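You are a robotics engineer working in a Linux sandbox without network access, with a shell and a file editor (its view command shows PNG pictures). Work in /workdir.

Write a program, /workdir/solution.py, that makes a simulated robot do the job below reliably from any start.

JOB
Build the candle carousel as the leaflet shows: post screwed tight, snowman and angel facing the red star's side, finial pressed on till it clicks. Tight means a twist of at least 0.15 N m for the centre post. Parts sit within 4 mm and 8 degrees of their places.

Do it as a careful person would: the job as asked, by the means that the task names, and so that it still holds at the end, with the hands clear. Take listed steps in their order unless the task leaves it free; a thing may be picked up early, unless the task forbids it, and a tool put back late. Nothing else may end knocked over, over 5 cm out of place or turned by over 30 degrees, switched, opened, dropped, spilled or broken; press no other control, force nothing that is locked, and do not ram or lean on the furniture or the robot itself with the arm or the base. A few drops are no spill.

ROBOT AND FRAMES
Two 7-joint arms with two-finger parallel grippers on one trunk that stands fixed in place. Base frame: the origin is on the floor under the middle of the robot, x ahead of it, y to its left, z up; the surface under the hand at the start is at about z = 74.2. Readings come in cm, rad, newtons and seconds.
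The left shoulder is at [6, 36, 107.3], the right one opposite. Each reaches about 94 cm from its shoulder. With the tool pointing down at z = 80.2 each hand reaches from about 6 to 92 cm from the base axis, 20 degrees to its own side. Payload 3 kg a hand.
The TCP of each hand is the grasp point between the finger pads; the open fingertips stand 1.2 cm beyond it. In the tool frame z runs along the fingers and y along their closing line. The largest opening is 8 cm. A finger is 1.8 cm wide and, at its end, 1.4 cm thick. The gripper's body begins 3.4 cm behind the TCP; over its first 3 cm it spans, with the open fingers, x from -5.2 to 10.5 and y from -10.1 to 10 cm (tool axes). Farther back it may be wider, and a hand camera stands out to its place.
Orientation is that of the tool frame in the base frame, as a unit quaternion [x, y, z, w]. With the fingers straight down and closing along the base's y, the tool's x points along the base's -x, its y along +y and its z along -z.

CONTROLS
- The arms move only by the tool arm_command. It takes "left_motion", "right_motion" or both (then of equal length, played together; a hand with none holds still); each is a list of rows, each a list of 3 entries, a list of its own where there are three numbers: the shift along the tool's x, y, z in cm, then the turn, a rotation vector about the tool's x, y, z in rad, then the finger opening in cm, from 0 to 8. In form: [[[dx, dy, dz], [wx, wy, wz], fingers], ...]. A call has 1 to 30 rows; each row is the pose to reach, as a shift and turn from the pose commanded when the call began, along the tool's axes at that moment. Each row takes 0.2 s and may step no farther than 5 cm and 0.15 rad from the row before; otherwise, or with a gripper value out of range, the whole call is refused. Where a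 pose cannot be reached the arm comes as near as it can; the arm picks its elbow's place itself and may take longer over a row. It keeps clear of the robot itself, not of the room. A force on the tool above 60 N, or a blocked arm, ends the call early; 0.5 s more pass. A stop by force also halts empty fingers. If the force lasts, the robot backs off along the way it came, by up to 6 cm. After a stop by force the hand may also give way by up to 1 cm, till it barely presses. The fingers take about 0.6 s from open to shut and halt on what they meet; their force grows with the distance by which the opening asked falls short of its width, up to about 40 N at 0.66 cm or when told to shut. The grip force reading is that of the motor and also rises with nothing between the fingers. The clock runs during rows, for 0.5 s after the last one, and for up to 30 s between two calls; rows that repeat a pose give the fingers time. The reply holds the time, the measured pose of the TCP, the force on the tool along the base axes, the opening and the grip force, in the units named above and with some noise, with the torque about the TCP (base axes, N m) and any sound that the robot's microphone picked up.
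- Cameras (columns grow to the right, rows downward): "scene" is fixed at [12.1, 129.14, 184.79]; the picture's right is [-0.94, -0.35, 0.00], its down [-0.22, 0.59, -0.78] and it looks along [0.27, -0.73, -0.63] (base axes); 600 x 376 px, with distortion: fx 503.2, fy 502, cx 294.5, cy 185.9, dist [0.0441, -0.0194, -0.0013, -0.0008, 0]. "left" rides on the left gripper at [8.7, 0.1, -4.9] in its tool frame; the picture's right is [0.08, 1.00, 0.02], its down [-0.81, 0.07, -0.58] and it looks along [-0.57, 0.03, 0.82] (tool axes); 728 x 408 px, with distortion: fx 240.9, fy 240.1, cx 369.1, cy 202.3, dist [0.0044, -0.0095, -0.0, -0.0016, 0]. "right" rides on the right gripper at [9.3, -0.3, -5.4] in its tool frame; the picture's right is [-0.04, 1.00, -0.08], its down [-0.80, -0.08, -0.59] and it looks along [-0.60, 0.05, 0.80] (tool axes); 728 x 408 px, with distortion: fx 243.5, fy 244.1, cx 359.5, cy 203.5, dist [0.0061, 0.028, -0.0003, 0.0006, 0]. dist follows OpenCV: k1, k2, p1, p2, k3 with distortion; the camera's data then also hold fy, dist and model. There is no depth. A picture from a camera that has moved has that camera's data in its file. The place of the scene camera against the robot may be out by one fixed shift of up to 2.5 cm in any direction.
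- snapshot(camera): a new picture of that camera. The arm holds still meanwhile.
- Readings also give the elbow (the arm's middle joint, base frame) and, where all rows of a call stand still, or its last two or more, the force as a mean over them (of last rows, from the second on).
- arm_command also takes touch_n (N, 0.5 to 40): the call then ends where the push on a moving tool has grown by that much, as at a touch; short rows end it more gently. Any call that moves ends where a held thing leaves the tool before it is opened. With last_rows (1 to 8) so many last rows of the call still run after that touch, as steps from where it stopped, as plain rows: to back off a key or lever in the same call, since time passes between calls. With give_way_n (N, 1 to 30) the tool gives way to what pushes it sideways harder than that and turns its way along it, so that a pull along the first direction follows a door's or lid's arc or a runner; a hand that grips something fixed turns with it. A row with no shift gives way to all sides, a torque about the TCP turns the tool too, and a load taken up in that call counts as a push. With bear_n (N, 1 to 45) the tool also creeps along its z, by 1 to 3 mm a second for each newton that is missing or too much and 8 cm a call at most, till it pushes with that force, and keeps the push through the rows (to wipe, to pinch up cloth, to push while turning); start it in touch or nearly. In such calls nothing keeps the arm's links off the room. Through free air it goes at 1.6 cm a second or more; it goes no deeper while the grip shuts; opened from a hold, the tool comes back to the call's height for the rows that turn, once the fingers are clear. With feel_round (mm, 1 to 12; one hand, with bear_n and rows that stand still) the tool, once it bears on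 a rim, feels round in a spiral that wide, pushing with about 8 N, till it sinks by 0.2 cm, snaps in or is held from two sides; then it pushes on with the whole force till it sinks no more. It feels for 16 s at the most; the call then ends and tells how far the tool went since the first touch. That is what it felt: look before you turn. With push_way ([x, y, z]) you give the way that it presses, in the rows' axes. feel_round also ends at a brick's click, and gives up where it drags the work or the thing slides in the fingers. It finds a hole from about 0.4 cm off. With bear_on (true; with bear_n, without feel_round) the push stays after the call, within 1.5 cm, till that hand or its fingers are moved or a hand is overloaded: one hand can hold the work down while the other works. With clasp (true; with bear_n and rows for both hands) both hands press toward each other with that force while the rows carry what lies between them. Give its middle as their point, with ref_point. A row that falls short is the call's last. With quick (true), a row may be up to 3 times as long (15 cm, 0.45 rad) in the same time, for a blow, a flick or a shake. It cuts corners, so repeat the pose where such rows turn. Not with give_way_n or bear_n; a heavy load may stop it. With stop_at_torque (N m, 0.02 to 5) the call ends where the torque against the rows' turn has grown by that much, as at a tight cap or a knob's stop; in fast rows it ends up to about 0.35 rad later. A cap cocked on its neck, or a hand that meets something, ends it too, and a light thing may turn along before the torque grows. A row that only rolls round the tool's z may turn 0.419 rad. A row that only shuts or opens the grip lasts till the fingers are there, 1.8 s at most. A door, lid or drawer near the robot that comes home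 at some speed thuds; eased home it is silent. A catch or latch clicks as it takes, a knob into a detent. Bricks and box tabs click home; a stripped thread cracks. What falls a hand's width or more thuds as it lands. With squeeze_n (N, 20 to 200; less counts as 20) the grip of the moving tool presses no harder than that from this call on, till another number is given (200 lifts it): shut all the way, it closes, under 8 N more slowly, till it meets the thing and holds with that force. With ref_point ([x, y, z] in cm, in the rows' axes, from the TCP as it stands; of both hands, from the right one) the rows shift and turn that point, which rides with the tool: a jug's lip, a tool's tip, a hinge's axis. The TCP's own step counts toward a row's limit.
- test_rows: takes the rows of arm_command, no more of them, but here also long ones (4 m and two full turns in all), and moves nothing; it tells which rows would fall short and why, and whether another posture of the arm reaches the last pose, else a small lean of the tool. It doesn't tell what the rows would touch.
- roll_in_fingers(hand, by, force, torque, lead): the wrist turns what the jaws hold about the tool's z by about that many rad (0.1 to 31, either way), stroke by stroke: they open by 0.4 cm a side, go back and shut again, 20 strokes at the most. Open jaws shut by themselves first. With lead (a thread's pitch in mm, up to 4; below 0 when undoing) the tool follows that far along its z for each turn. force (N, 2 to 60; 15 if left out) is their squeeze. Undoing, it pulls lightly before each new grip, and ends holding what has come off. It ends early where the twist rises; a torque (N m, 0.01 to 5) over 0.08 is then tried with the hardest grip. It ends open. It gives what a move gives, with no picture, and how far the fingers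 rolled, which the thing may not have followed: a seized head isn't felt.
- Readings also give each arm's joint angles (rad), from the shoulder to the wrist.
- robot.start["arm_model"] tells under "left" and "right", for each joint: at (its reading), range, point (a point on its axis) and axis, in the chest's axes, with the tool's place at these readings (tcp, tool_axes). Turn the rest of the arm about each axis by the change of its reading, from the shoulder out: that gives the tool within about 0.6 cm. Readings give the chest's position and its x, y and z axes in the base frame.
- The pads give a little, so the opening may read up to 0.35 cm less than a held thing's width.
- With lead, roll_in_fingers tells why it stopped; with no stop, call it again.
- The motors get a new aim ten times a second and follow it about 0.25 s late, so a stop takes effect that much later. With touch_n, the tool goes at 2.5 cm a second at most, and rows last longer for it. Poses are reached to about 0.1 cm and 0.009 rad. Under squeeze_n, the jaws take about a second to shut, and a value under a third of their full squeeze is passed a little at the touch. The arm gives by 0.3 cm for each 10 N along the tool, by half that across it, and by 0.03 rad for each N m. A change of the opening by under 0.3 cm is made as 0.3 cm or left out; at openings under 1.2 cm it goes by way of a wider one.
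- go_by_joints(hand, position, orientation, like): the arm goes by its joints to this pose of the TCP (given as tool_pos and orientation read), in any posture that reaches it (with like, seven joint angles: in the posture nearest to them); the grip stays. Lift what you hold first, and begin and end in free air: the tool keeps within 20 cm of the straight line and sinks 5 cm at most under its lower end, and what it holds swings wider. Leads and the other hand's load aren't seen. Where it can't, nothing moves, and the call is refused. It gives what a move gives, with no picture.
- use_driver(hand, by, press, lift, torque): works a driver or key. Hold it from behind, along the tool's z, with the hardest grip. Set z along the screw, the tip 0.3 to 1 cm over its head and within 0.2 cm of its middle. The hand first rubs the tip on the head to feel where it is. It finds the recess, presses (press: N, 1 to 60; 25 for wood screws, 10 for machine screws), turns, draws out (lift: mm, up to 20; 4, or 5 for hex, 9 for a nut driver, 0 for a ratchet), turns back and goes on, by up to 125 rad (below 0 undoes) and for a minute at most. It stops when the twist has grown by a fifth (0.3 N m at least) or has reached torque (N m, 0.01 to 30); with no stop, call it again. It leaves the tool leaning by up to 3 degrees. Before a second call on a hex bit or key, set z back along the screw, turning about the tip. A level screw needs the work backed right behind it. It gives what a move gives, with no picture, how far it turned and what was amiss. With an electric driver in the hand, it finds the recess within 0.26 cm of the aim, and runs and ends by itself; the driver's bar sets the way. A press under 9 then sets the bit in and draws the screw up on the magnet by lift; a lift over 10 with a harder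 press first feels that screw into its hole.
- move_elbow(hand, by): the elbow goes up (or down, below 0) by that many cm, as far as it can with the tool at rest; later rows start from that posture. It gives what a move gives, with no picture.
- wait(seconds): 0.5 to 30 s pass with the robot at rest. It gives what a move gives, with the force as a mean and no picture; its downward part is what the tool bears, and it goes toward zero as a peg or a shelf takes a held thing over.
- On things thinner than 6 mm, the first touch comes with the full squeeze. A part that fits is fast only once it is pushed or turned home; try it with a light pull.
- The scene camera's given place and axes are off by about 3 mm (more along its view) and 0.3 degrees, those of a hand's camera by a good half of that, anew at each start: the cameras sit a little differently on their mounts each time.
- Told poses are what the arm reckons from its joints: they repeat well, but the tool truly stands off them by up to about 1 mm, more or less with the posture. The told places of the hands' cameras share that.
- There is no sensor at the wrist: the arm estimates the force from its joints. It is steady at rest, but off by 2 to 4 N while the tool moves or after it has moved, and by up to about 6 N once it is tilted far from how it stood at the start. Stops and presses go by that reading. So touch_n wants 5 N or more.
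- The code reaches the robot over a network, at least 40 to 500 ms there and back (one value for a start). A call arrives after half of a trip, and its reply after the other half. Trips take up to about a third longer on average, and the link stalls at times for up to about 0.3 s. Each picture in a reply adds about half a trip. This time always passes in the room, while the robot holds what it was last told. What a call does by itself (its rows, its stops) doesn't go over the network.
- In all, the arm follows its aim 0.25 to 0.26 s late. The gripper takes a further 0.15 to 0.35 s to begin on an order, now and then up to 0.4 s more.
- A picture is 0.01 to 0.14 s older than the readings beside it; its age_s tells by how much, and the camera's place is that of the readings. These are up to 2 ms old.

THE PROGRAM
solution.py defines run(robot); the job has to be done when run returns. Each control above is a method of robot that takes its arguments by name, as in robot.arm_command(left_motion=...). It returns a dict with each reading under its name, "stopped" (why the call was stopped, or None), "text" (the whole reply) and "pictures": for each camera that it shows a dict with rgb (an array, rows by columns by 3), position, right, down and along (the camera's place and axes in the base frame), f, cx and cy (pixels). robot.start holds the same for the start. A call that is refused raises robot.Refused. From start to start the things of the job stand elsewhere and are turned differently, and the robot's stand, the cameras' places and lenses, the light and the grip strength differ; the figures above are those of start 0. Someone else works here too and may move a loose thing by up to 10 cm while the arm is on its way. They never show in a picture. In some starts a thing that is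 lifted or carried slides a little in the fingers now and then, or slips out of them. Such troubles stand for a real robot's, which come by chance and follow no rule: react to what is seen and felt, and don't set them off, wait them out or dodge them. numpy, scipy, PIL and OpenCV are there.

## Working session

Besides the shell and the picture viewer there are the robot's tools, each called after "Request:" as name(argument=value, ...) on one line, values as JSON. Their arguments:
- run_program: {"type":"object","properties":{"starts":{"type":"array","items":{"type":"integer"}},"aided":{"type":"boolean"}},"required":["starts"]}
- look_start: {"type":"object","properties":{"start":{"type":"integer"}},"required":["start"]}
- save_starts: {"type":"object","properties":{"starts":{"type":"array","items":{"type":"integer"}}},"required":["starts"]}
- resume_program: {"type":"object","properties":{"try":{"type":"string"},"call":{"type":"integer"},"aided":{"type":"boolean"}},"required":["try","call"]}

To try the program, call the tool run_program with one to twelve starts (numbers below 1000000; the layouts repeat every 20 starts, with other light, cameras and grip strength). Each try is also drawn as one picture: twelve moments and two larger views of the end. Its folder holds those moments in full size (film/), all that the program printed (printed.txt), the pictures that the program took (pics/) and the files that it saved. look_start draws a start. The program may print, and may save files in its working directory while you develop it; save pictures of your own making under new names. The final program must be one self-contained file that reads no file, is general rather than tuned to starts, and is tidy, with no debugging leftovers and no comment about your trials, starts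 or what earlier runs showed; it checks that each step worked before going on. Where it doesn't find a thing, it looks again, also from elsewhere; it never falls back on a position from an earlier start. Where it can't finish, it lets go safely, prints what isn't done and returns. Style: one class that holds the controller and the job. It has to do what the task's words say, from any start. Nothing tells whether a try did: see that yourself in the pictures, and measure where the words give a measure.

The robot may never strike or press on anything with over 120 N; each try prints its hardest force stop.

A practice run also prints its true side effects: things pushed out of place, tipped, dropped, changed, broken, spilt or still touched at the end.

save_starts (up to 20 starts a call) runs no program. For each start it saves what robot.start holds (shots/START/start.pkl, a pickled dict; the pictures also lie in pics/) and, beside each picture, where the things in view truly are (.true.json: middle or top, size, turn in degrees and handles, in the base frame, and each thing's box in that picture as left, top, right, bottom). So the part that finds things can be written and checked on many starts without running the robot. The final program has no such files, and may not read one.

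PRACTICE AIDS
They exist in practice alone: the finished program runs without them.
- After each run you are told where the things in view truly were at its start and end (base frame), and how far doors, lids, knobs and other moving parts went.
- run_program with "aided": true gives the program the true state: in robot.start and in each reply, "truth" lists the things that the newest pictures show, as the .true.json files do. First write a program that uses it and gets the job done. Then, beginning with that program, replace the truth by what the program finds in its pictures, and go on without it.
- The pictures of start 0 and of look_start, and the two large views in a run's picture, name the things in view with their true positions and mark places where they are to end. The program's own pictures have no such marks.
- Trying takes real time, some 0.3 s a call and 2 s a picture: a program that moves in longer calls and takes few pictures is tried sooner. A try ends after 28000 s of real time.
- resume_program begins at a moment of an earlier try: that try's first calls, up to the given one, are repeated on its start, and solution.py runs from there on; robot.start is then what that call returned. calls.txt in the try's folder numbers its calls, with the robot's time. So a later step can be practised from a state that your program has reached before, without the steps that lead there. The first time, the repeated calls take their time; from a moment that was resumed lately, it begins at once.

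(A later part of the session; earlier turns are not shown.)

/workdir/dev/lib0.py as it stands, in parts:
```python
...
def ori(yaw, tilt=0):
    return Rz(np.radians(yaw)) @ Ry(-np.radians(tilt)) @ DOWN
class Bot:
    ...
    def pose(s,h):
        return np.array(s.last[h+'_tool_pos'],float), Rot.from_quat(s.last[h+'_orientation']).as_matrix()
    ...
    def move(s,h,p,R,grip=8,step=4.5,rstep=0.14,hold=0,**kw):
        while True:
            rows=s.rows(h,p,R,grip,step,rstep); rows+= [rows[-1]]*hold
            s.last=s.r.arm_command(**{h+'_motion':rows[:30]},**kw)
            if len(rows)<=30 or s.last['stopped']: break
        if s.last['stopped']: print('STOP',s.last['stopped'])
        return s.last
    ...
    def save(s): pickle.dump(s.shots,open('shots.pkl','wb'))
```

```bash
cd /workdir; ls runs/002_start0 runs/002_start0/pics; cut -c1-600 runs/002_start0/printed.txt | head -60; cat runs/002_start0/calls.txt | cut -c1-200 | head
```

```text
runs/002_start0:
calls.txt
film
film.png
pics
printed.txt
shots.pkl
solution.py

runs/002_start0/pics:
000_left.json
000_left.png
000_right.json
000_right.png
000_scene.json
000_scene.png
005_left.json
005_left.png
007_left.json
007_left.png
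009_left.json
009_left.png
012_left.json
012_left.png
014_left.json
014_left.png
016_left.json
016_left.png
019_left.json
019_left.png
021_left.json
021_left.png
023_left.json
023_left.png
028_left.json
028_left.png
032_left.json
032_left.png
035_left.json
035_left.png
039_left.json
039_left.png
041_right.json
041_right.png
044_right.json
044_right.png
046_right.json
046_right.png
['Refused', 'start']
[{'name': 'carousel base', 'centre': [65.9, 4.7, 76.1], 'size': [19.2, 19.2, 3.8], 'yaw': -100.0, 'tilt': 0, 'foot_top_z': [74.2, 78.0]}, {'name': 'fan wheel', 'centre': [69.8, 34.0, 76.5], 'size': [15.5, 15.5, 2.7], 'yaw': -68.0, 'tilt': 0, 'foot_top_z': [75.1, 77.8]}, {'name': 'wooden tree', 'centre': [68.4, -14.1, 78.5], 'size': [3.1, 3.1, 6.7], 'yaw': -25.0, 'tilt': 0, 'foot_top_z': [75.1, 81.8]}, {'name': 'wooden snowman', 'centre': [61.7, -16.5, 78.3], 'size': [3.0, 3.0, 6.3], 'yaw': 113.0, 'tilt': 0, 'foot_top_z': [75.1, 81.5]}, {'name': 'wooden angel', 'centre': [61.6, -29.7, 75.4], 's
0.6493113040924072 dict_keys(['stopped', 'text', 't', 'left_tool_pos', 'left_orientation', 'left_contact_force', 'left_wrist_torque', 'left_gripper_width', 'left_grasp_force', 'left_joint angles', 'left_elbow', 'right_tool_pos', 'right_orientation', 'right_contact_force', 'right_wrist_torque', 'right_gripper_width', 'right_grasp_force', 'right_joint angles', 'right_elbow', "left joints allow a turn about the tool's z of", 'chest position', 'chest axes', 'truth', 'pictures']) t: 1.6
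left_tool_pos: [56.02, 14.96, 108.02]
left_orientation: [-0.001, 1.0, -0.001, 0.0]
left_contact_force: [0.8, 1.3, -0.3]
left_wrist_torque: [-0.17, 0.02, 0.06]
left_gripper_width: 8.0
left_grasp_force: 0.0
left_joint angles: [0.251, -0.023, 0.145, 2.072, 0.005, 1.091, 0.396]
left_elbow: [12.9, 33.01, 139.1]
right_tool_pos: [47.44, -22.27, 107.52]
right_orientation: [0.001, 1.0, 0.0, 0.0]
right_contact_force: [-0.6, -0.6, -0.6]
right_wrist_torque: [0.03, -0.12, 0.01]
right_gripper_width: 8.0
right_grasp_force: 0.0
right_joint angles: [0.171, -0.34, 0.14, 2.419, 0.054, 1.061, 0.278]
right_elbow: [3.0, -35.39, 139.79]
left joints allow a turn about the tool's z of: [4.014, -1.571]
chest position: [0.0, -0.01, 107.32]
chest axes: [[1.0, 0.0, 0.0], [0.0, 1.0, 0.0], [0.0, 0.0, 1.0]] []
look [ 75.688   5.215 100.709] [ 75.69   5.2  100.69]
dict_keys(['stopped', 'text', 'taken', 'truth', 'pictures']) taken [{'name': 'carousel base', 'centre': [65.9, 4.7, 76.1], 'size': [19.2, 19.2, 3.8], 'yaw': -100.0, 'tilt': 0, 'foot_top_z': [74.2, 78.0]}, {'name': 'fan wheel', 'centre': [69.8, 34.0, 76.5], 'size': [15.5, 15.5, 2.7], 'yaw': -68.0, 'tilt': 0, 'foot_top_z': [75.1, 77.8]}, {'name': 'wooden tree', 'centre': [68.4, -14.1, 78.5], 'size': [3.1, 3.1, 6.7], 'yaw': -25.0, 'tilt': 0, 'foot_top_z': [75.1, 81.8]}, {'name': 'wooden snowman', 'centre': [61.7, -16.5, 78.3], 'size': [3.0, 3.0, 6.3], 'yaw': 113.0, 'tilt': 0, 'foot_top_z': [75.1,
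look [ 87.895  14.469 101.   ] [ 87.85  14.43 101.11]
look [ 87.895  -3.531 101.   ] [ 87.85   8.65 100.96]
look [83.608 -3.531 94.327] [86.94  6.55 99.91]
look [83.608 14.469 94.327] [83.63 14.49 94.27]
look [80.46  14.444 89.554] [80.44 14.51 89.59]
look [80.46  -0.556 89.554] [80.37  0.9  89.49]
look [66.191  4.093 87.723] [66.11  4.02 87.84]
look [63.347  4.169 84.591] [63.35  4.19 84.58]
look [71.671 33.342 89.979] [71.71 33.42 90.1 ]
look [50.768 29.269 97.165] [50.67 29.26 97.33]
look [48.953 29.218 88.005] [48.96 29.2  87.99]
look [54.765 41.52  83.182] [54.72 41.5  83.13]
look [ 62.455 -30.137  81.175] [ 62.4  -30.19  81.19]
look [ 59.651 -18.569  86.883] [ 59.5  -18.59  86.84]
look [ 60.332 -16.25   86.883] [ 60.4  -16.24  86.86]
1 1.6 s arm_command
2 4.0 s arm_command
3 6.0 s arm_command
4 6.3 s snapshot
5 8.2 s arm_command
6 8.5 s snapshot
7 10.1 s arm_command
8 10.4 s snapshot
9 11.7 s arm_command
10 12.1 s snapshot
```

View /workdir/runs/002_start0/film.png

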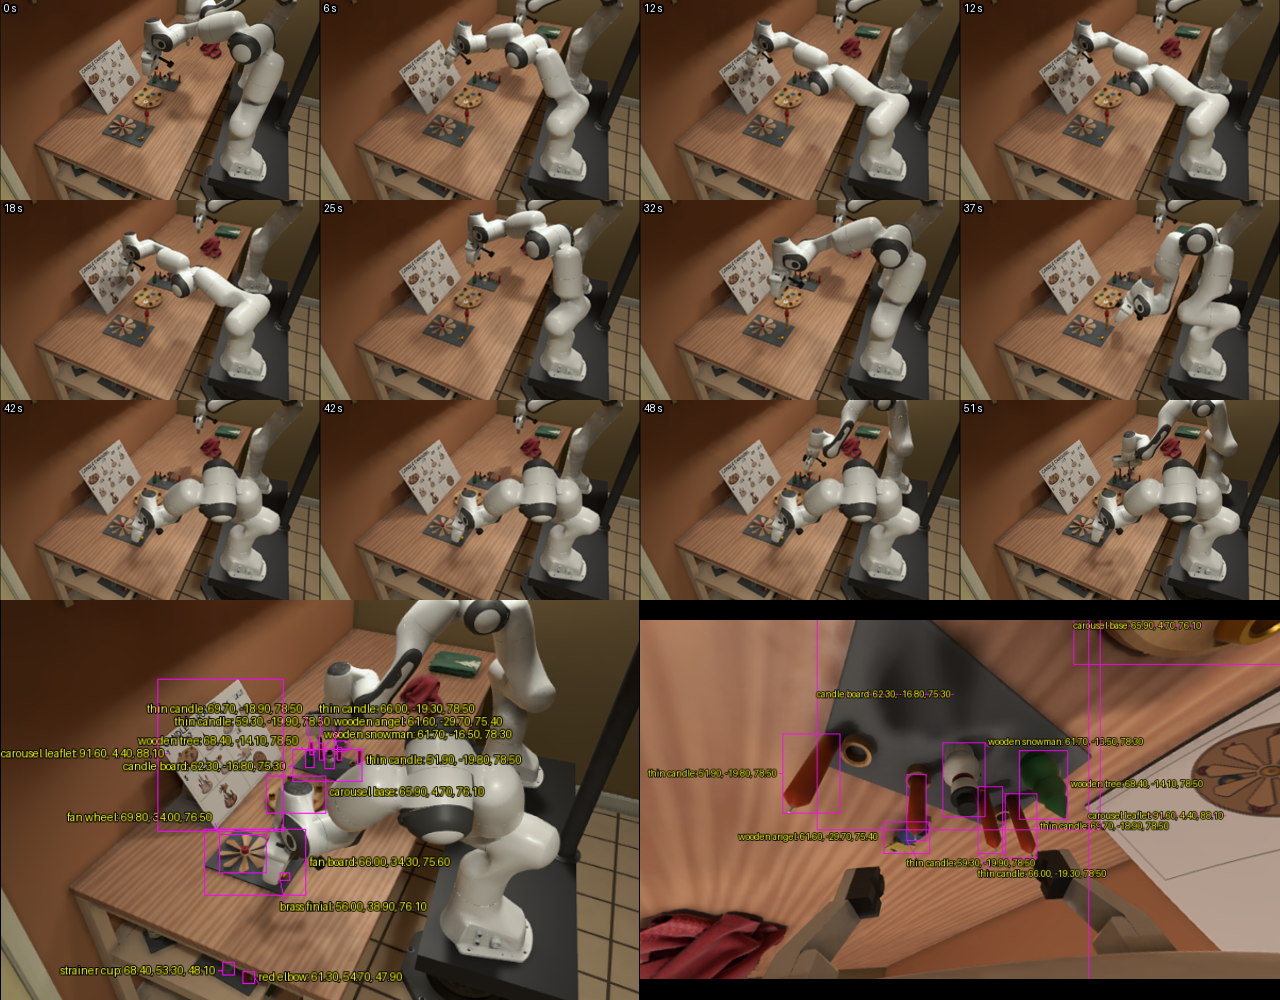

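```bash
cd /workdir; cat > dev/mont.py <<'E'
import sys, numpy as np
from PIL import Image, ImageDraw
def mont(files,out,cols=2,rot=True,scale=1.0,crop=None):
    ims=[]
    for f in files:
        im=Image.open(f).convert('RGB')
        if crop: im=im.crop(crop)
        if rot: im=im.rotate(180)
        im=im.resize((int(im.width*scale),int(im.height*scale)),Image.LANCZOS)
        ImageDraw.Draw(im).text((3,3),f.split('/')[-1],fill=(255,255,0)); ims.append(im)
    w=max(i.width for i in ims);h=max(i.height for i in ims);rows=(len(ims)+cols-1)//cols
    M=Image.new('RGB',(w*cols,h*rows))
    for k,i in enumerate(ims): M.paste(i,(k%cols*w,k//cols*h))
    M.save(out)
if __name__=='__main__':
    mont(sys.argv[4:],sys.argv[1],int(sys.argv[2]),scale=float(sys.argv[3]))
E
P=runs/002_start0/pics; python3 dev/mont.py /tmp/a.png 2 1.35 $P/00[579]_left.png $P/01[2469]_left.png;  python3 dev/mont.py /tmp/b.png 2 1.3 $P/0[234]*.png
```

```text
(no output)
```

View /tmp/a.png

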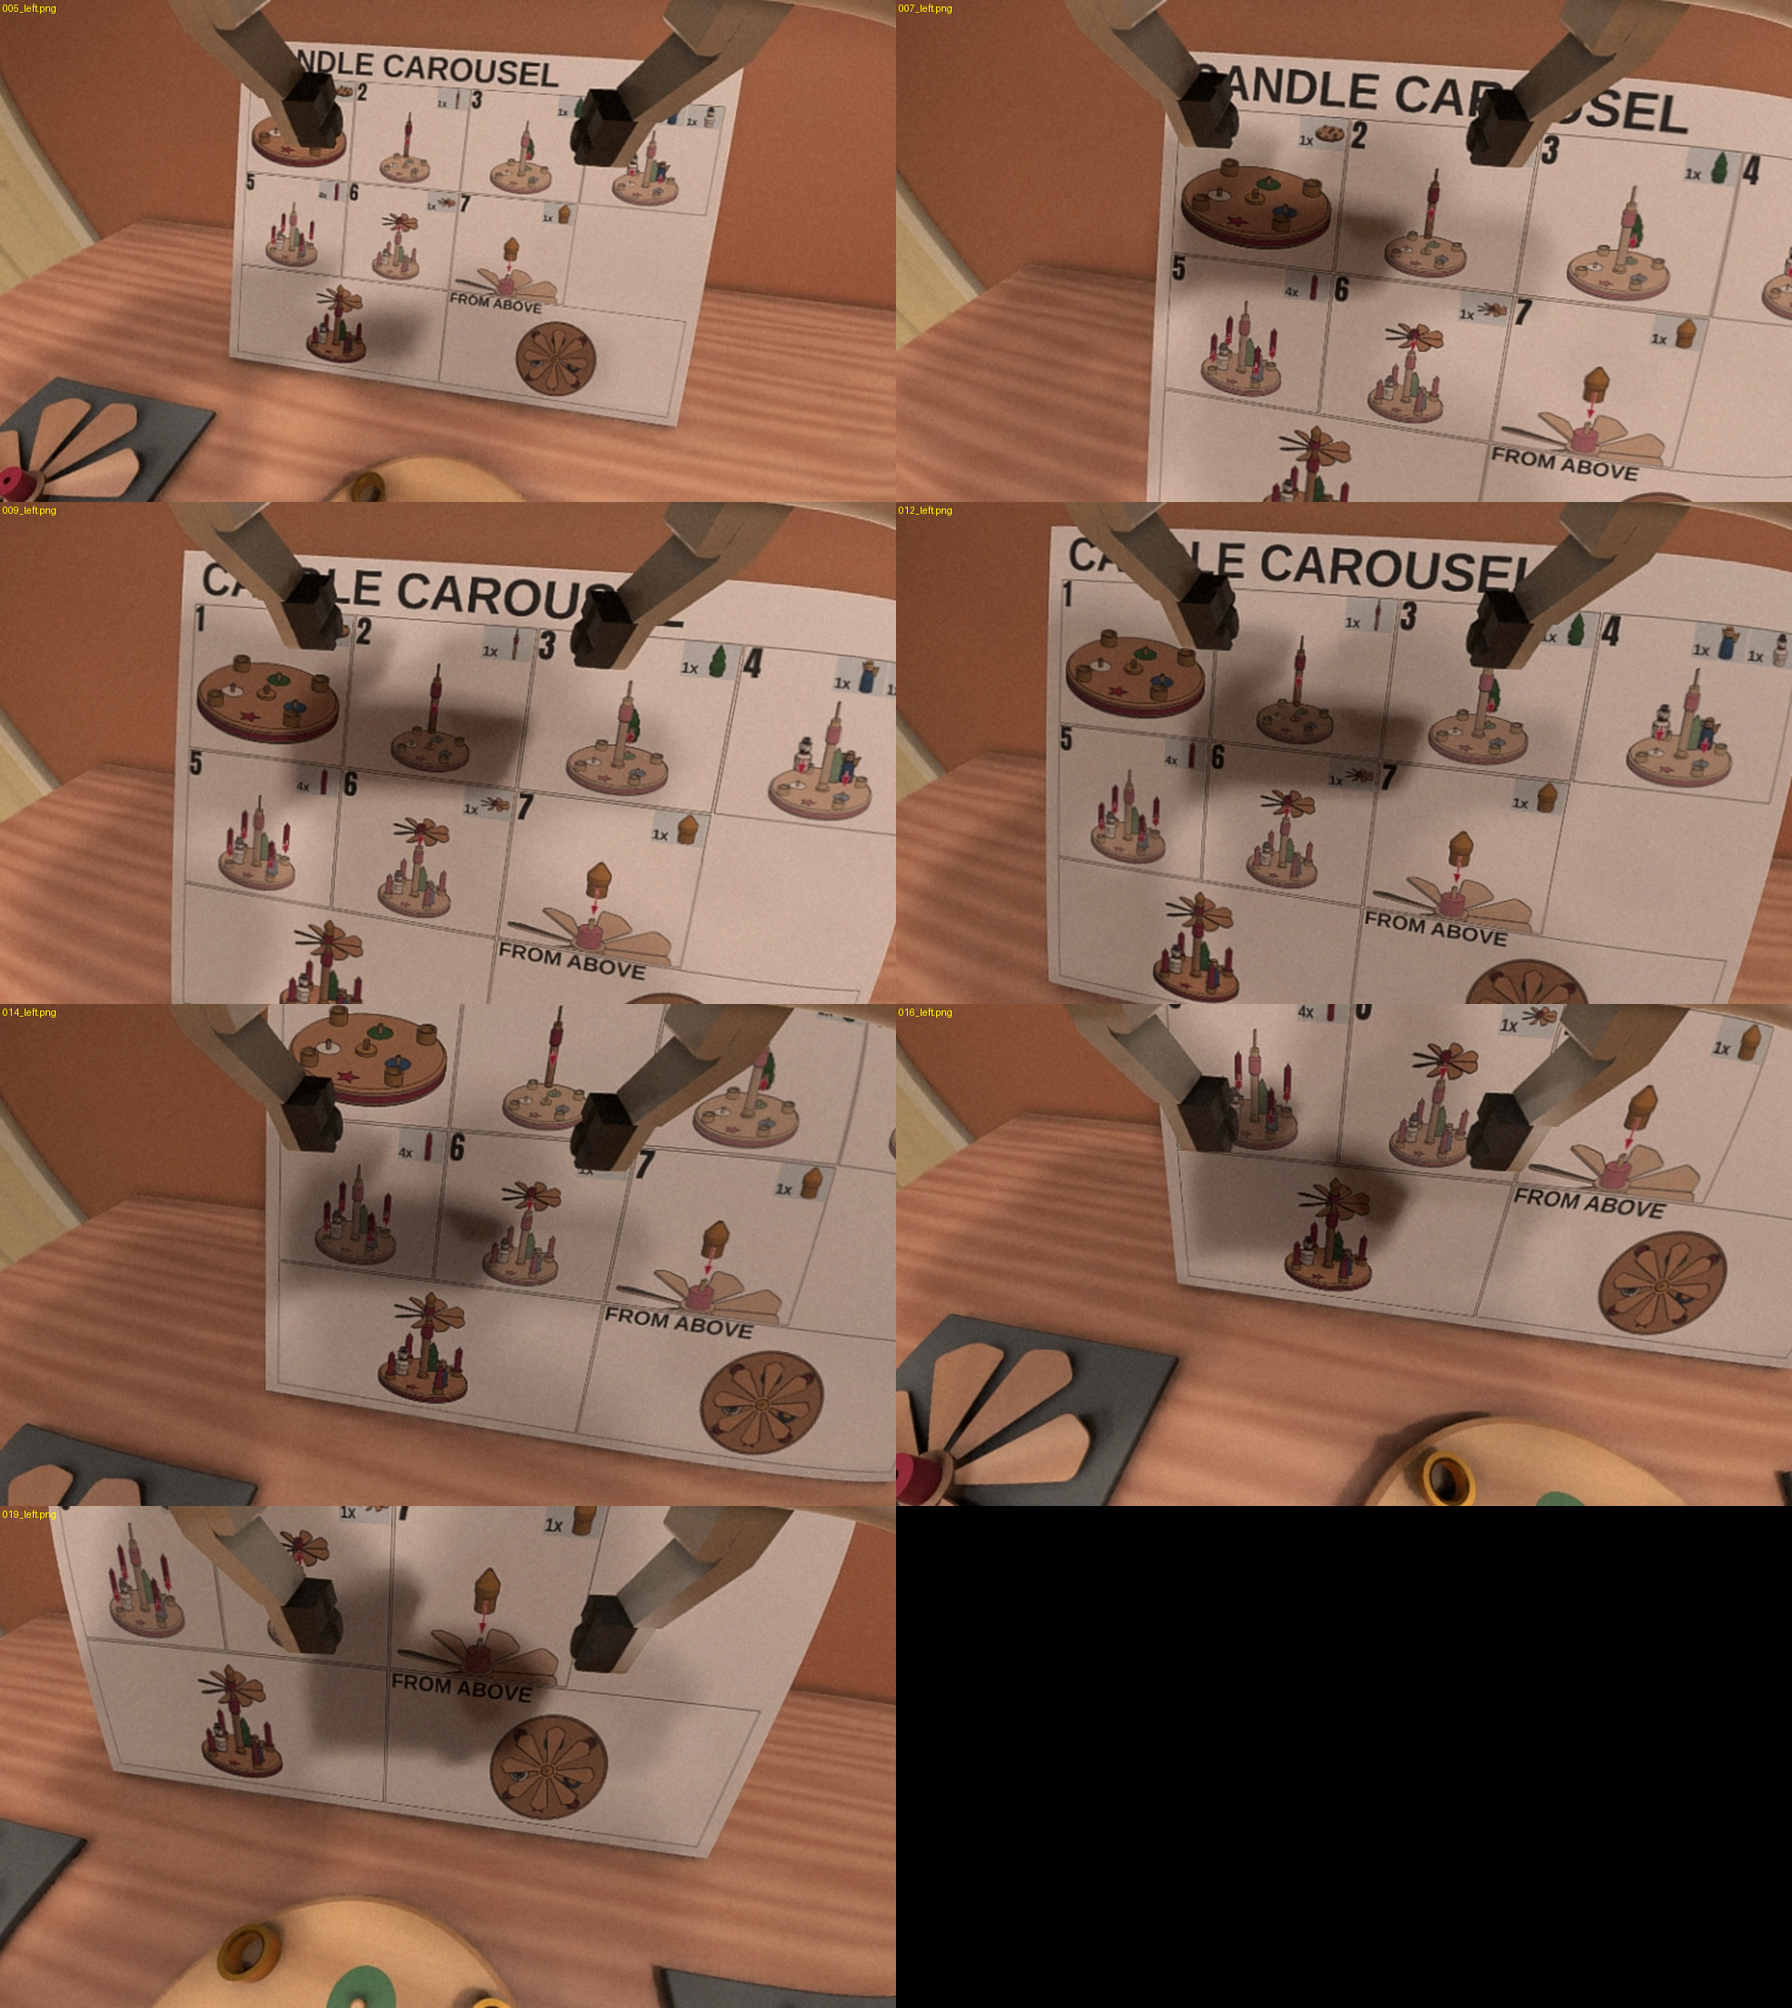

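View /tmp/b.png

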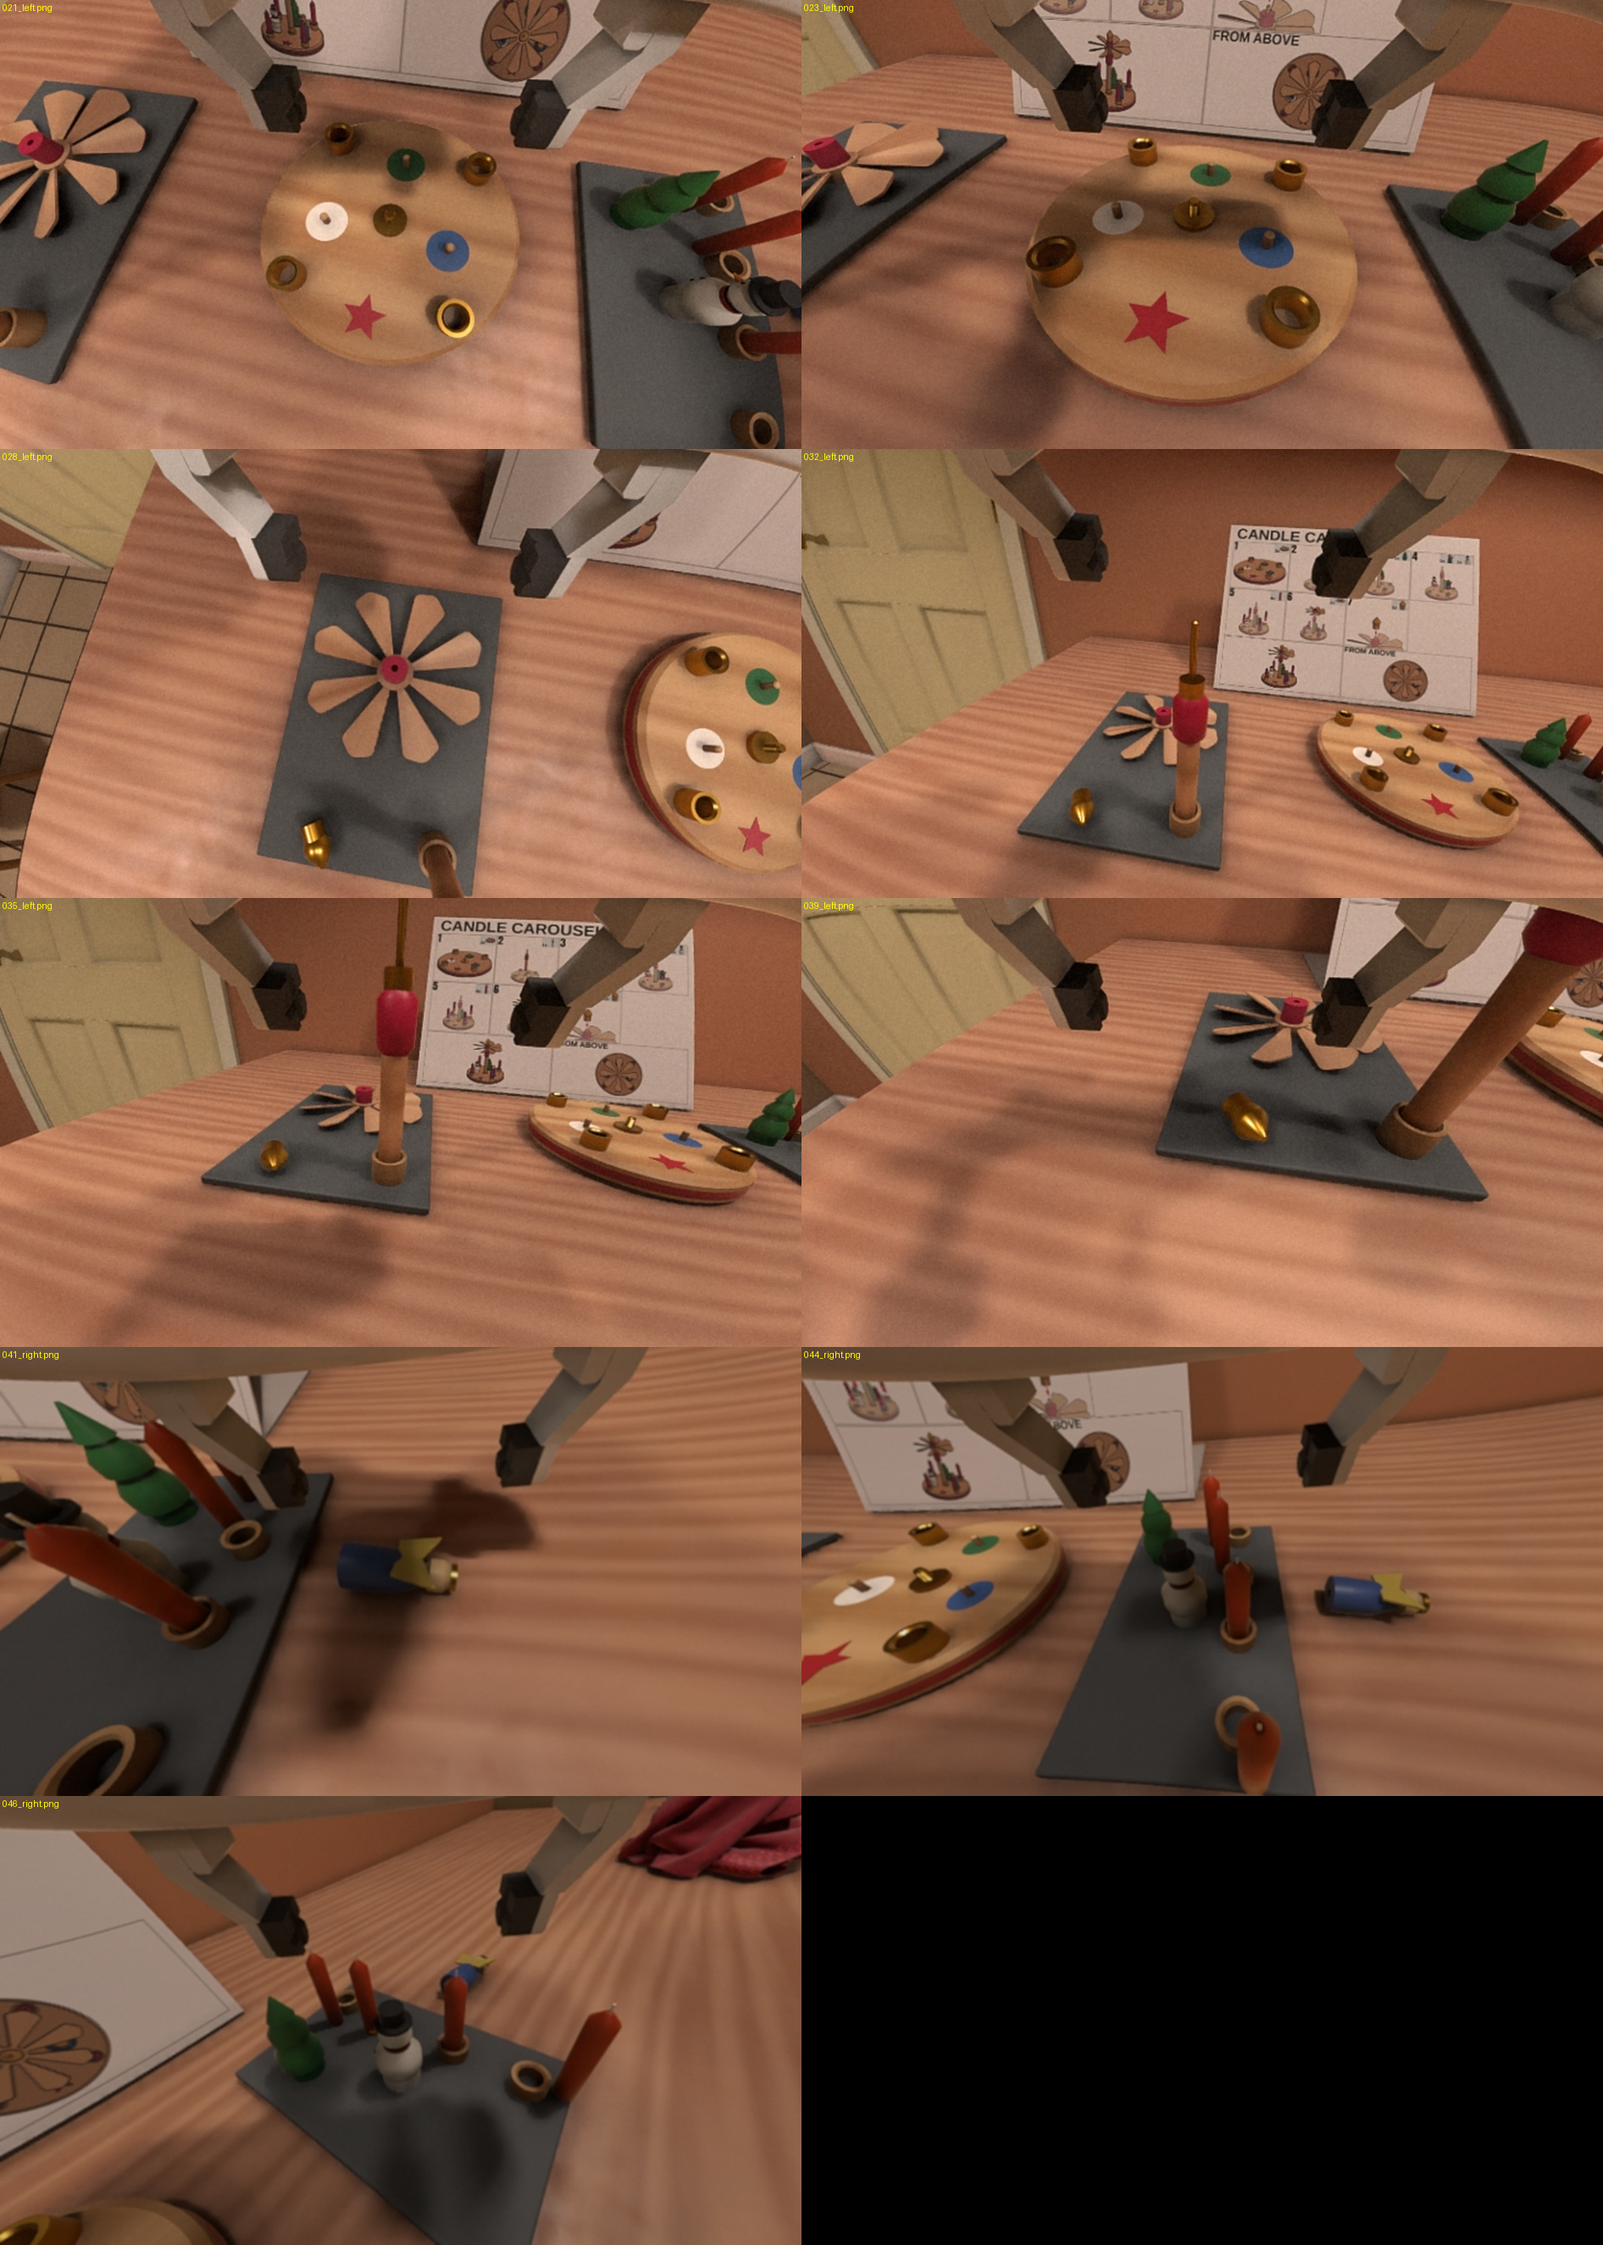

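```bash
cd /workdir; cat dev/lib0.py > solution.py; cat >> solution.py <<'E'
def run(robot):
    b=Bot(robot)
    T={t['name']:t for t in robot.start['truth']}
    zt=T['carousel base']['foot_top_z'][0]
    def rep(tag,h='right'):
        L=b.last; print(tag,L['t'],L[h+'_tool_pos'],L[h+'_contact_force'],L[h+'_wrist_torque'],L[h+'_gripper_width'],L[h+'_grasp_force'])
    def snap(h):
        r=b.snap(h); r['state']={k:v for k,v in b.last.items() if k not in('pictures','truth')}
    def look(h,*a):
        r=b.look(h,*a); r['state']={k:v for k,v in b.last.items() if k not in('pictures','truth')}
    # the right hand seen by the left camera
    b.move('left',[42,25,112],ori(-90,55))
    b.move('right',[42,-18,100],ori(0),grip=3)
    look('left',[42,-18,105],-90,55,30)
    b.move('right',[42,-18,100],ori(90),grip=3); snap('left')
    b.move('right',[42,-18,100],ori(-90),grip=3); snap('left')
    b.move('right',[42,-18,100],ori(-45),grip=8); snap('left')
    b.move('right',[42,-18,100],ori(45),grip=8); snap('left')
    b.move('right',[42,-10,104],ori(90,90),grip=3); snap('left')
    b.move('right',[42,-18,100],ori(0),grip=8)
    b.move('left',[40,40,110],ori(0))
    for name,dst,dz in (('wooden snowman',(48,8),0.8),('wooden angel',(48,-4),1.0)):
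        t=T[name]; c=np.array(t['centre']); top=t['foot_top_z'][1]
        yaw=0
        b.move('right',[c[0],c[1],top+5],ori(yaw),grip=4.5)
        b.move('right',[c[0],c[1],top-dz+0.3],ori(yaw),grip=4.5,step=1)
        b.move('right',*b.pose('right'),grip=0,squeeze_n=20); rep('grip')
        b.move('right',[c[0],c[1],top+10],ori(yaw),grip=0,step=2); rep('lift'); snap('right')
        b.move('right',[*dst,top+2],ori(yaw),grip=0,step=3)
        r=b.move('right',[*dst,top-3],ori(yaw),grip=0,step=0.3,touch_n=5); rep('set'); print(r['text'][:300])
        b.move('right',*b.pose('right'),grip=5)
        b.move('right',[*dst,top+12],ori(yaw),grip=5)
    b.move('right',[40,-45,108],ori(0))
    b.move('left',[45,15,100],ori(0))
    for tgt in ([48,8,zt+3.3],[48,-4,zt+3.3]):
        for yaw in (60,15,-30,-75,-120,-165):
            look('left',tgt,yaw,25,13)
        b.move('left',[48,5,92],ori(-60))
    b.move('left',[45,20,105],ori(0))
    c=T['centre post']['centre']
    look('left',[c[0],c[1],91],0,45,13)
    look('left',[c[0],c[1],91],45,45,13)
    look('left',[c[0],c[1],83],45,45,16)
    b.move('left',[42,30,95],ori(0,20))
    b.move('left',[45,45,90],ori(0,20))
    b.save()
E
```

```text
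(no output)
```

Request:
run_program(starts=[15], aided=true)

```text
start 15: the program ran to its end; ended at 412 s after 356 calls; force stops 5, the hardest at 84 N; side effects: none; picture: runs/003_start15/film.png
truly, at the start (base frame, cm): carousel base middle [70.6, 15.1, 75.8], turned -95.0 degrees; fan wheel middle [69.3, 42.0, 76.2], turned 132.0 degrees; wooden tree middle [75.3, -1.3, 78.3], turned -33.0 degrees; wooden snowman middle [60.1, -7.1, 78.1], turned 92.0 degrees; wooden angel middle [69.6, -3.8, 77.9], turned 145.0 degrees; thin candle middle [64.6, -14.0, 78.3], turned 16.0 degrees; thin candle middle [69.9, -9.3, 78.3], turned 96.0 degrees; thin candle middle [74.9, -12.1, 78.3], turned 149.0 degrees; thin candle middle [80.7, -7.7, 78.3], turned 94.0 degrees; centre post middle [57.4, 31.5, 84.5], turned 57.0 degrees; brass finial middle [55.2, 37.5, 75.8], turned -110.0 degrees; candle board middle [71.3, -7.5, 74.9], turned -69.0 degrees; fan board middle [67.1, 37.8, 75.3], turned -87.0 degrees
truly, at the end (base frame, cm): carousel base middle [70.6, 15.1, 75.8], turned -95.0 degrees; fan wheel middle [69.3, 42.0, 76.2], turned 132.0 degrees; wooden tree middle [75.3, -1.3, 78.3], turned -33.0 degrees; wooden snowman middle [60.1, -7.1, 78.1], turned 92.0 degrees; wooden angel middle [69.6, -3.8, 77.9], turned 145.0 degrees; thin candle middle [64.6, -14.0, 78.3], turned 16.0 degrees; thin candle middle [69.9, -9.3, 78.3], turned 96.0 degrees; thin candle middle [74.9, -12.1, 78.3], turned 149.0 degrees; thin candle middle [80.7, -7.7, 78.3], turned 94.0 degrees; centre post middle [57.4, 31.5, 84.5], turned 57.0 degrees; brass finial middle [55.2, 37.5, 75.8], turned -110.0 degrees; candle board middle [71.3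, -7.5, 74.9], turned -69.0 degrees; fan board middle [67.1, 37.8, 75.3], turned -87.0 degrees
223.1
left_tool_pos: [40.11, 40.02, 110.06]
left_orientation: [0.003, 1.0, 0.0, 0.0]
left_contact_force: [2.9, 0.0, -0.9]
left_wrist_torque: [-0.16, 0.06, 0.01]
left_gripper_width: 8.0
left_grasp_force: 0.0
left_joint angles: [-0.192, -0.672, 0.065, 2.618, 0.044, 1.197, -0.164]
left_elbow: [-6.88
grip 230.7 [43.61, 3.63, 84.93] [0.4, 1.2, -1.3] [-0.11, -0.01, 0.2] 0.0 31.5
lift 231.6 [43.61, 3.62, 84.93] [0.4, 1.2, -1.3] [-0.11, -0.02, 0.18] 0.0 31.2
set 362.0 [47.52, 0.05, 85.58] [-0.3, 1.0, 0.1] [-0.21, -0.02, 0.05] 0.0 31.5
t: 362.0
left_tool_pos: [40.1, 40.04, 110.06]
left_orientation: [0.003, 1.0, 0.0, 0.0]
left_contact_force: [2.8, 0.2, 0.0]
left_wrist_torque: [-0.18, 0.25, -0.04]
left_gripper_width: 8.0
left_grasp_force: 0.0
left_joint angles: [-0.192, -0.672, 0.065, 2.618, 0.044, 1.197, -0.164]
left_elbow: [-6.9, 
STOP stopped in row 6 (left hand): the force on the tool passed its limit at 65 N (the readings are from after the stop) (hand on the other arm); the commanded pose is now the measured one
look [48.098  7.347 83.485] [46.78 11.   93.48]
STOP stopped in row 3 (right hand): the force on the tool passed its limit at 67 N (the readings are from after the stop) (hand on the other arm); the commanded pose is now the measured one
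look [47.608  7.469 83.485] [47.78  9.18 88.14]
look [47.347  7.902 83.485] [47.75  8.09 83.84]
STOP stopped in row 4 (left hand): the force on the tool passed its limit at 84 N (the readings are from after the stop) (hand on the other arm); the commanded pose is now the measured one
look [47.469  8.392 83.485] [47.84  7.74 83.57]
look [47.902  8.653 83.485] [47.81  8.75 83.59]
look [48.392  8.531 83.485] [49.32  9.17 83.7 ]
look [48.098 -4.653 83.485] [46.94  4.63 90.95]
look [47.608 -4.531 83.485] [46.94  4.63 90.95]
look [47.347 -4.098 83.485] [46.94  4.63 90.95]
look [47.469 -3.608 83.485] [46.94  4.63 90.95]
STOP stopped in row 5 (left hand): the force on the tool passed its limit at 68 N (the readings are from after the stop) (hand on the other arm); the commanded pose is now the measured one
look [47.902 -3.347 83.485] [48.84  2.11 87.81]
STOP stopped in row 6 (left hand): the force on the tool passed its limit at 70 N (the readings are from after the stop) (hand on the other arm); the commanded pose is now the measured one
look [48.392 -3.469 83.485] [50.26  1.13 86.69]
look [54.731 31.089 96.823] [54.74 31.03 96.86]
look [55.804 29.322 96.823] [55.8  29.4  96.71]
look [53.883 27.166 89.638] [53.89 27.18 89.63]
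```

```bash
cd /workdir; grep -v "^left_" runs/003_start15/printed.txt | cut -c1-250 | head -12; head -40 runs/003_start15/calls.txt | tr '\n' ';'; P=runs/003_start15/pics; python3 dev/mont.py /tmp/a.png 2 1 $(ls $P/*left.png | sed -n 2,7p)
```

```text
look [ 40.648   2.529 111.98 ] [ 40.61   2.7  111.88]
grip 31.9 [41.73, -17.37, 99.98] [0.2, 0.9, -0.7] [0.0, -0.13, 0.17] 0.0 15.3
lift 32.8 [41.77, -17.24, 100.0] [-0.1, -0.1, -1.0] [0.05, -0.13, 0.2] 0.0 15.0
set 223.1 [43.62, 3.62, 84.93] [0.0, 2.2, -1.2] [-0.24, -0.04, 0.17] 0.0 15.1
t: 223.1
grip 230.7 [43.61, 3.63, 84.93] [0.4, 1.2, -1.3] [-0.11, -0.01, 0.2] 0.0 31.5
lift 231.6 [43.61, 3.62, 84.93] [0.4, 1.2, -1.3] [-0.11, -0.02, 0.18] 0.0 31.2
set 362.0 [47.52, 0.05, 85.58] [-0.3, 1.0, 0.1] [-0.21, -0.02, 0.05] 0.0 31.5
t: 362.0
STOP stopped in row 6 (left hand): the force on the tool passed its limit at 65 N (the readings are from after the stop) (hand on the other arm); the commanded pose is now the measured one
look [48.098  7.347 83.485] [46.78 11.   93.48]
STOP stopped in row 3 (right hand): the force on the tool passed its limit at 67 N (the readings are from after the stop) (hand on the other arm); the commanded pose is now the measured one
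1 3.4 s arm_command;2 5.1 s arm_command;3 6.8 s arm_command;4 7.1 s snapshot;5 10.3 s arm_command;6 10.6 s snapshot;7 16.1 s arm_command;8 16.3 s snapshot;9 18.0 s arm_command;10 18.3 s snapshot;11 19.3 s arm_command;12 19.6 s snapshot;13 21.1 s arm_command;14 21.4 s snapshot;15 23.1 s arm_command;16 26.6 s arm_command;17 28.0 s arm_command;18 29.0 s arm_command;19 31.9 s arm_command;20 32.8 s arm_command;21 33.1 s snapshot;22 34.2 s arm_command;23 35.5 s arm_command;24 36.8 s arm_command;25 38.2 s arm_command;26 39.5 s arm_command;27 40.9 s arm_command;28 42.3 s arm_command;29 43.6 s arm_command;30 44.7 s arm_command;31 45.8 s arm_command;32 47.0 s arm_command;33 48.2 s arm_command;34 49.3 s arm_command;35 50.4 s arm_command;36 51.6 s arm_command;37 52.8 s arm_command;38 53.9 s arm_command;39 55.0 s arm_command;40 56.2 s arm_command;
```

View /tmp/a.png

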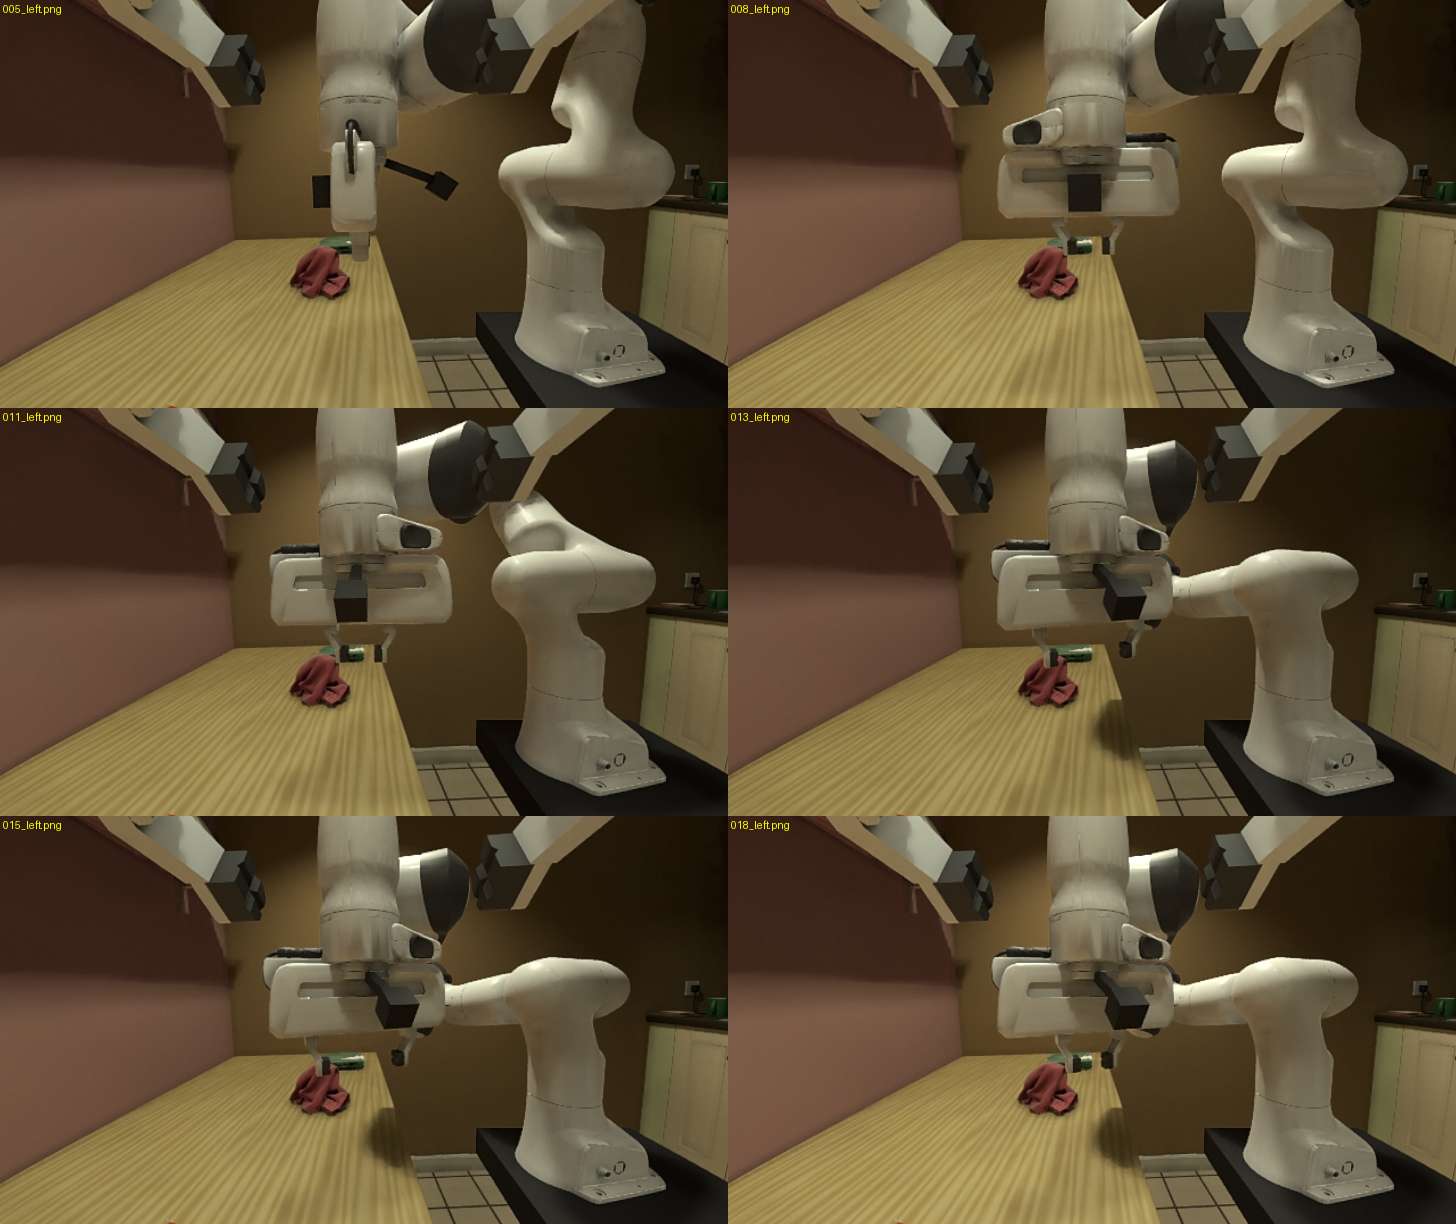

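```bash
cd /workdir; cat > dev/cam.py <<'E'
import numpy as np, cv2, pickle
from scipy.spatial.transform import Rotation as Rot
np.set_printoptions(precision=3, suppress=True, linewidth=200)
def proj(p,X):
    X=np.asarray(X,float); A=np.array([p['right'],p['down'],p['along']]); c=(X-p['position'])@A.T
    x=c[...,0]/c[...,2]; y=c[...,1]/c[...,2]; k1,k2,p1,p2,k3=p['dist']; r2=x*x+y*y; g=1+k1*r2+k2*r2*r2
    return np.stack([p['f']*(x*g+2*p1*x*y+p2*(r2+2*x*x))+p['cx'],p['fy']*(y*g+p1*(r2+2*y*y)+2*p2*x*y)+p['cy']],-1)
def rect(p,o,u,v,ur,vr,ppc=40,grid=1,gamma=0.7):
    us=np.arange(ur[0],ur[1],1/ppc); vs=np.arange(vr[1],vr[0],-1/ppc)
    X=np.array(o)+us[None,:,None]*np.array(u)+vs[:,None,None]*np.array(v)
    m=proj(p,X).astype(np.float32); im=cv2.remap(p['rgb'],m[...,0],m[...,1],cv2.INTER_CUBIC)
    im=(255*(im/255.)**gamma).astype(np.uint8)
    if grid:
        ov=im.copy()
        for a in np.arange(np.ceil(ur[0]/grid)*grid,ur[1],grid):
            i=int(round((a-ur[0])*ppc)); cv2.line(ov,(i,0),(i,im.shape[0]),(0,255,255),1); cv2.putText(im,'%g'%a,(i+1,10),0,0.35,(255,255,0));cv2.putText(ov,'%g'%a,(i+1,10),0,0.35,(255,255,0))
        for a in np.arange(np.ceil(vr[0]/grid)*grid,vr[1],grid):
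            i=int(round((vr[1]-a)*ppc)); cv2.line(ov,(0,i),(im.shape[1],i),(0,255,255),1); cv2.putText(im,'%g'%a,(1,i-1),0,0.35,(255,255,0));cv2.putText(ov,'%g'%a,(1,i-1),0,0.35,(255,255,0))
        im=cv2.addWeighted(im,0.72,ov,0.28,0)
    return im
def side(p,o,axis,ur,vr,**k):
    axis=np.array(axis,float); u=np.cross(np.array(o)-p['position'],axis); u/=np.linalg.norm(u)
    return rect(p,o,u,axis,ur,vr,**k)
def hcat(ims):
    h=max(i.shape[0] for i in ims); return np.hstack([np.pad(i,((0,h-i.shape[0]),(0,2),(0,0))) for i in ims])
def vcat(ims):
    w=max(i.shape[1] for i in ims); return np.vstack([np.pad(i,((0,2),(0,w-i.shape[1]),(0,0))) for i in ims])
def save(f,im): cv2.imwrite(f,im[...,::-1])
E
cd dev; python3 - <<'E'
from cam import *
S=pickle.load(open('../runs/003_start15/shots.pkl','rb'))
for s in S[:7]: print(s['state']['right_joint angles'],s['state']['right_tool_pos'],s['state']['right_gripper_width'],s['state']['right_elbow'])
out=[]
for k,ax in ((0,0),(1,1)):
    s=S[k]; st=s['state']; R=Rot.from_quat(st['right_orientation']).as_matrix(); P=np.array(st['right_tool_pos'])
    out.append(rect(s['pictures']['left'],P,R[:,ax],-R[:,2],(-12,13),(-2,22),ppc=32))
save('/tmp/a.png',hcat(out))
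out=[]
for s in S[-3:]:
    out.append(side(s['pictures']['left'],[57.4,31.5,74.7],[0,0,1],(-2.2,2.2),(-1,21),ppc=55,grid=.5))
S=pickle.load(open('../runs/002_start0/shots.pkl','rb'))
b=rect(S[7]['pictures']['left'],[65.9,4.7,76.6],[np.cos(np.radians(-100)),np.sin(np.radians(-100)),0],[-np.sin(np.radians(-100)),np.cos(np.radians(-100)),0],(-11,11),(-11,11),ppc=40)
save('/tmp/b.png',hcat(out+[b]))
E
```

```text
[0.36, -0.346, 0.105, 2.635, 0.047, 0.852, 0.428] [41.94, -18.0, 99.98] 3.04 [2.9, -36.2, 139.8]
[0.581, -0.346, -0.12, 2.634, -0.054, 0.848, -1.075] [42.06, -18.06, 100.0] 3.04 [4.0, -38.5, 139.82]
[1.632, -0.78, -1.126, 2.574, -0.78, 1.119, -3.648] [41.99, -17.88, 100.01] 3.04 [14.71, -55.2, 132.31]
[2.063, -1.721, -1.176, 2.498, -1.342, 1.93, -3.643] [41.83, -17.82, 100.11] 8.0 [27.69, -60.31, 105.7]
[2.065, -1.719, -1.176, 2.498, -1.34, 1.929, -3.639] [41.78, -17.75, 100.09] 8.0 [27.8, -60.31, 105.81]
[2.065, -1.717, -1.176, 2.503, -1.347, 1.925, -3.644] [41.76, -17.7, 100.07] 3.01 [27.69, -60.3, 105.8]
[2.079, -1.719, -1.18, 2.498, -1.353, 1.927, -3.644] [41.77, -17.24, 100.0] 0.0 [28.11, -59.99, 105.71]
```

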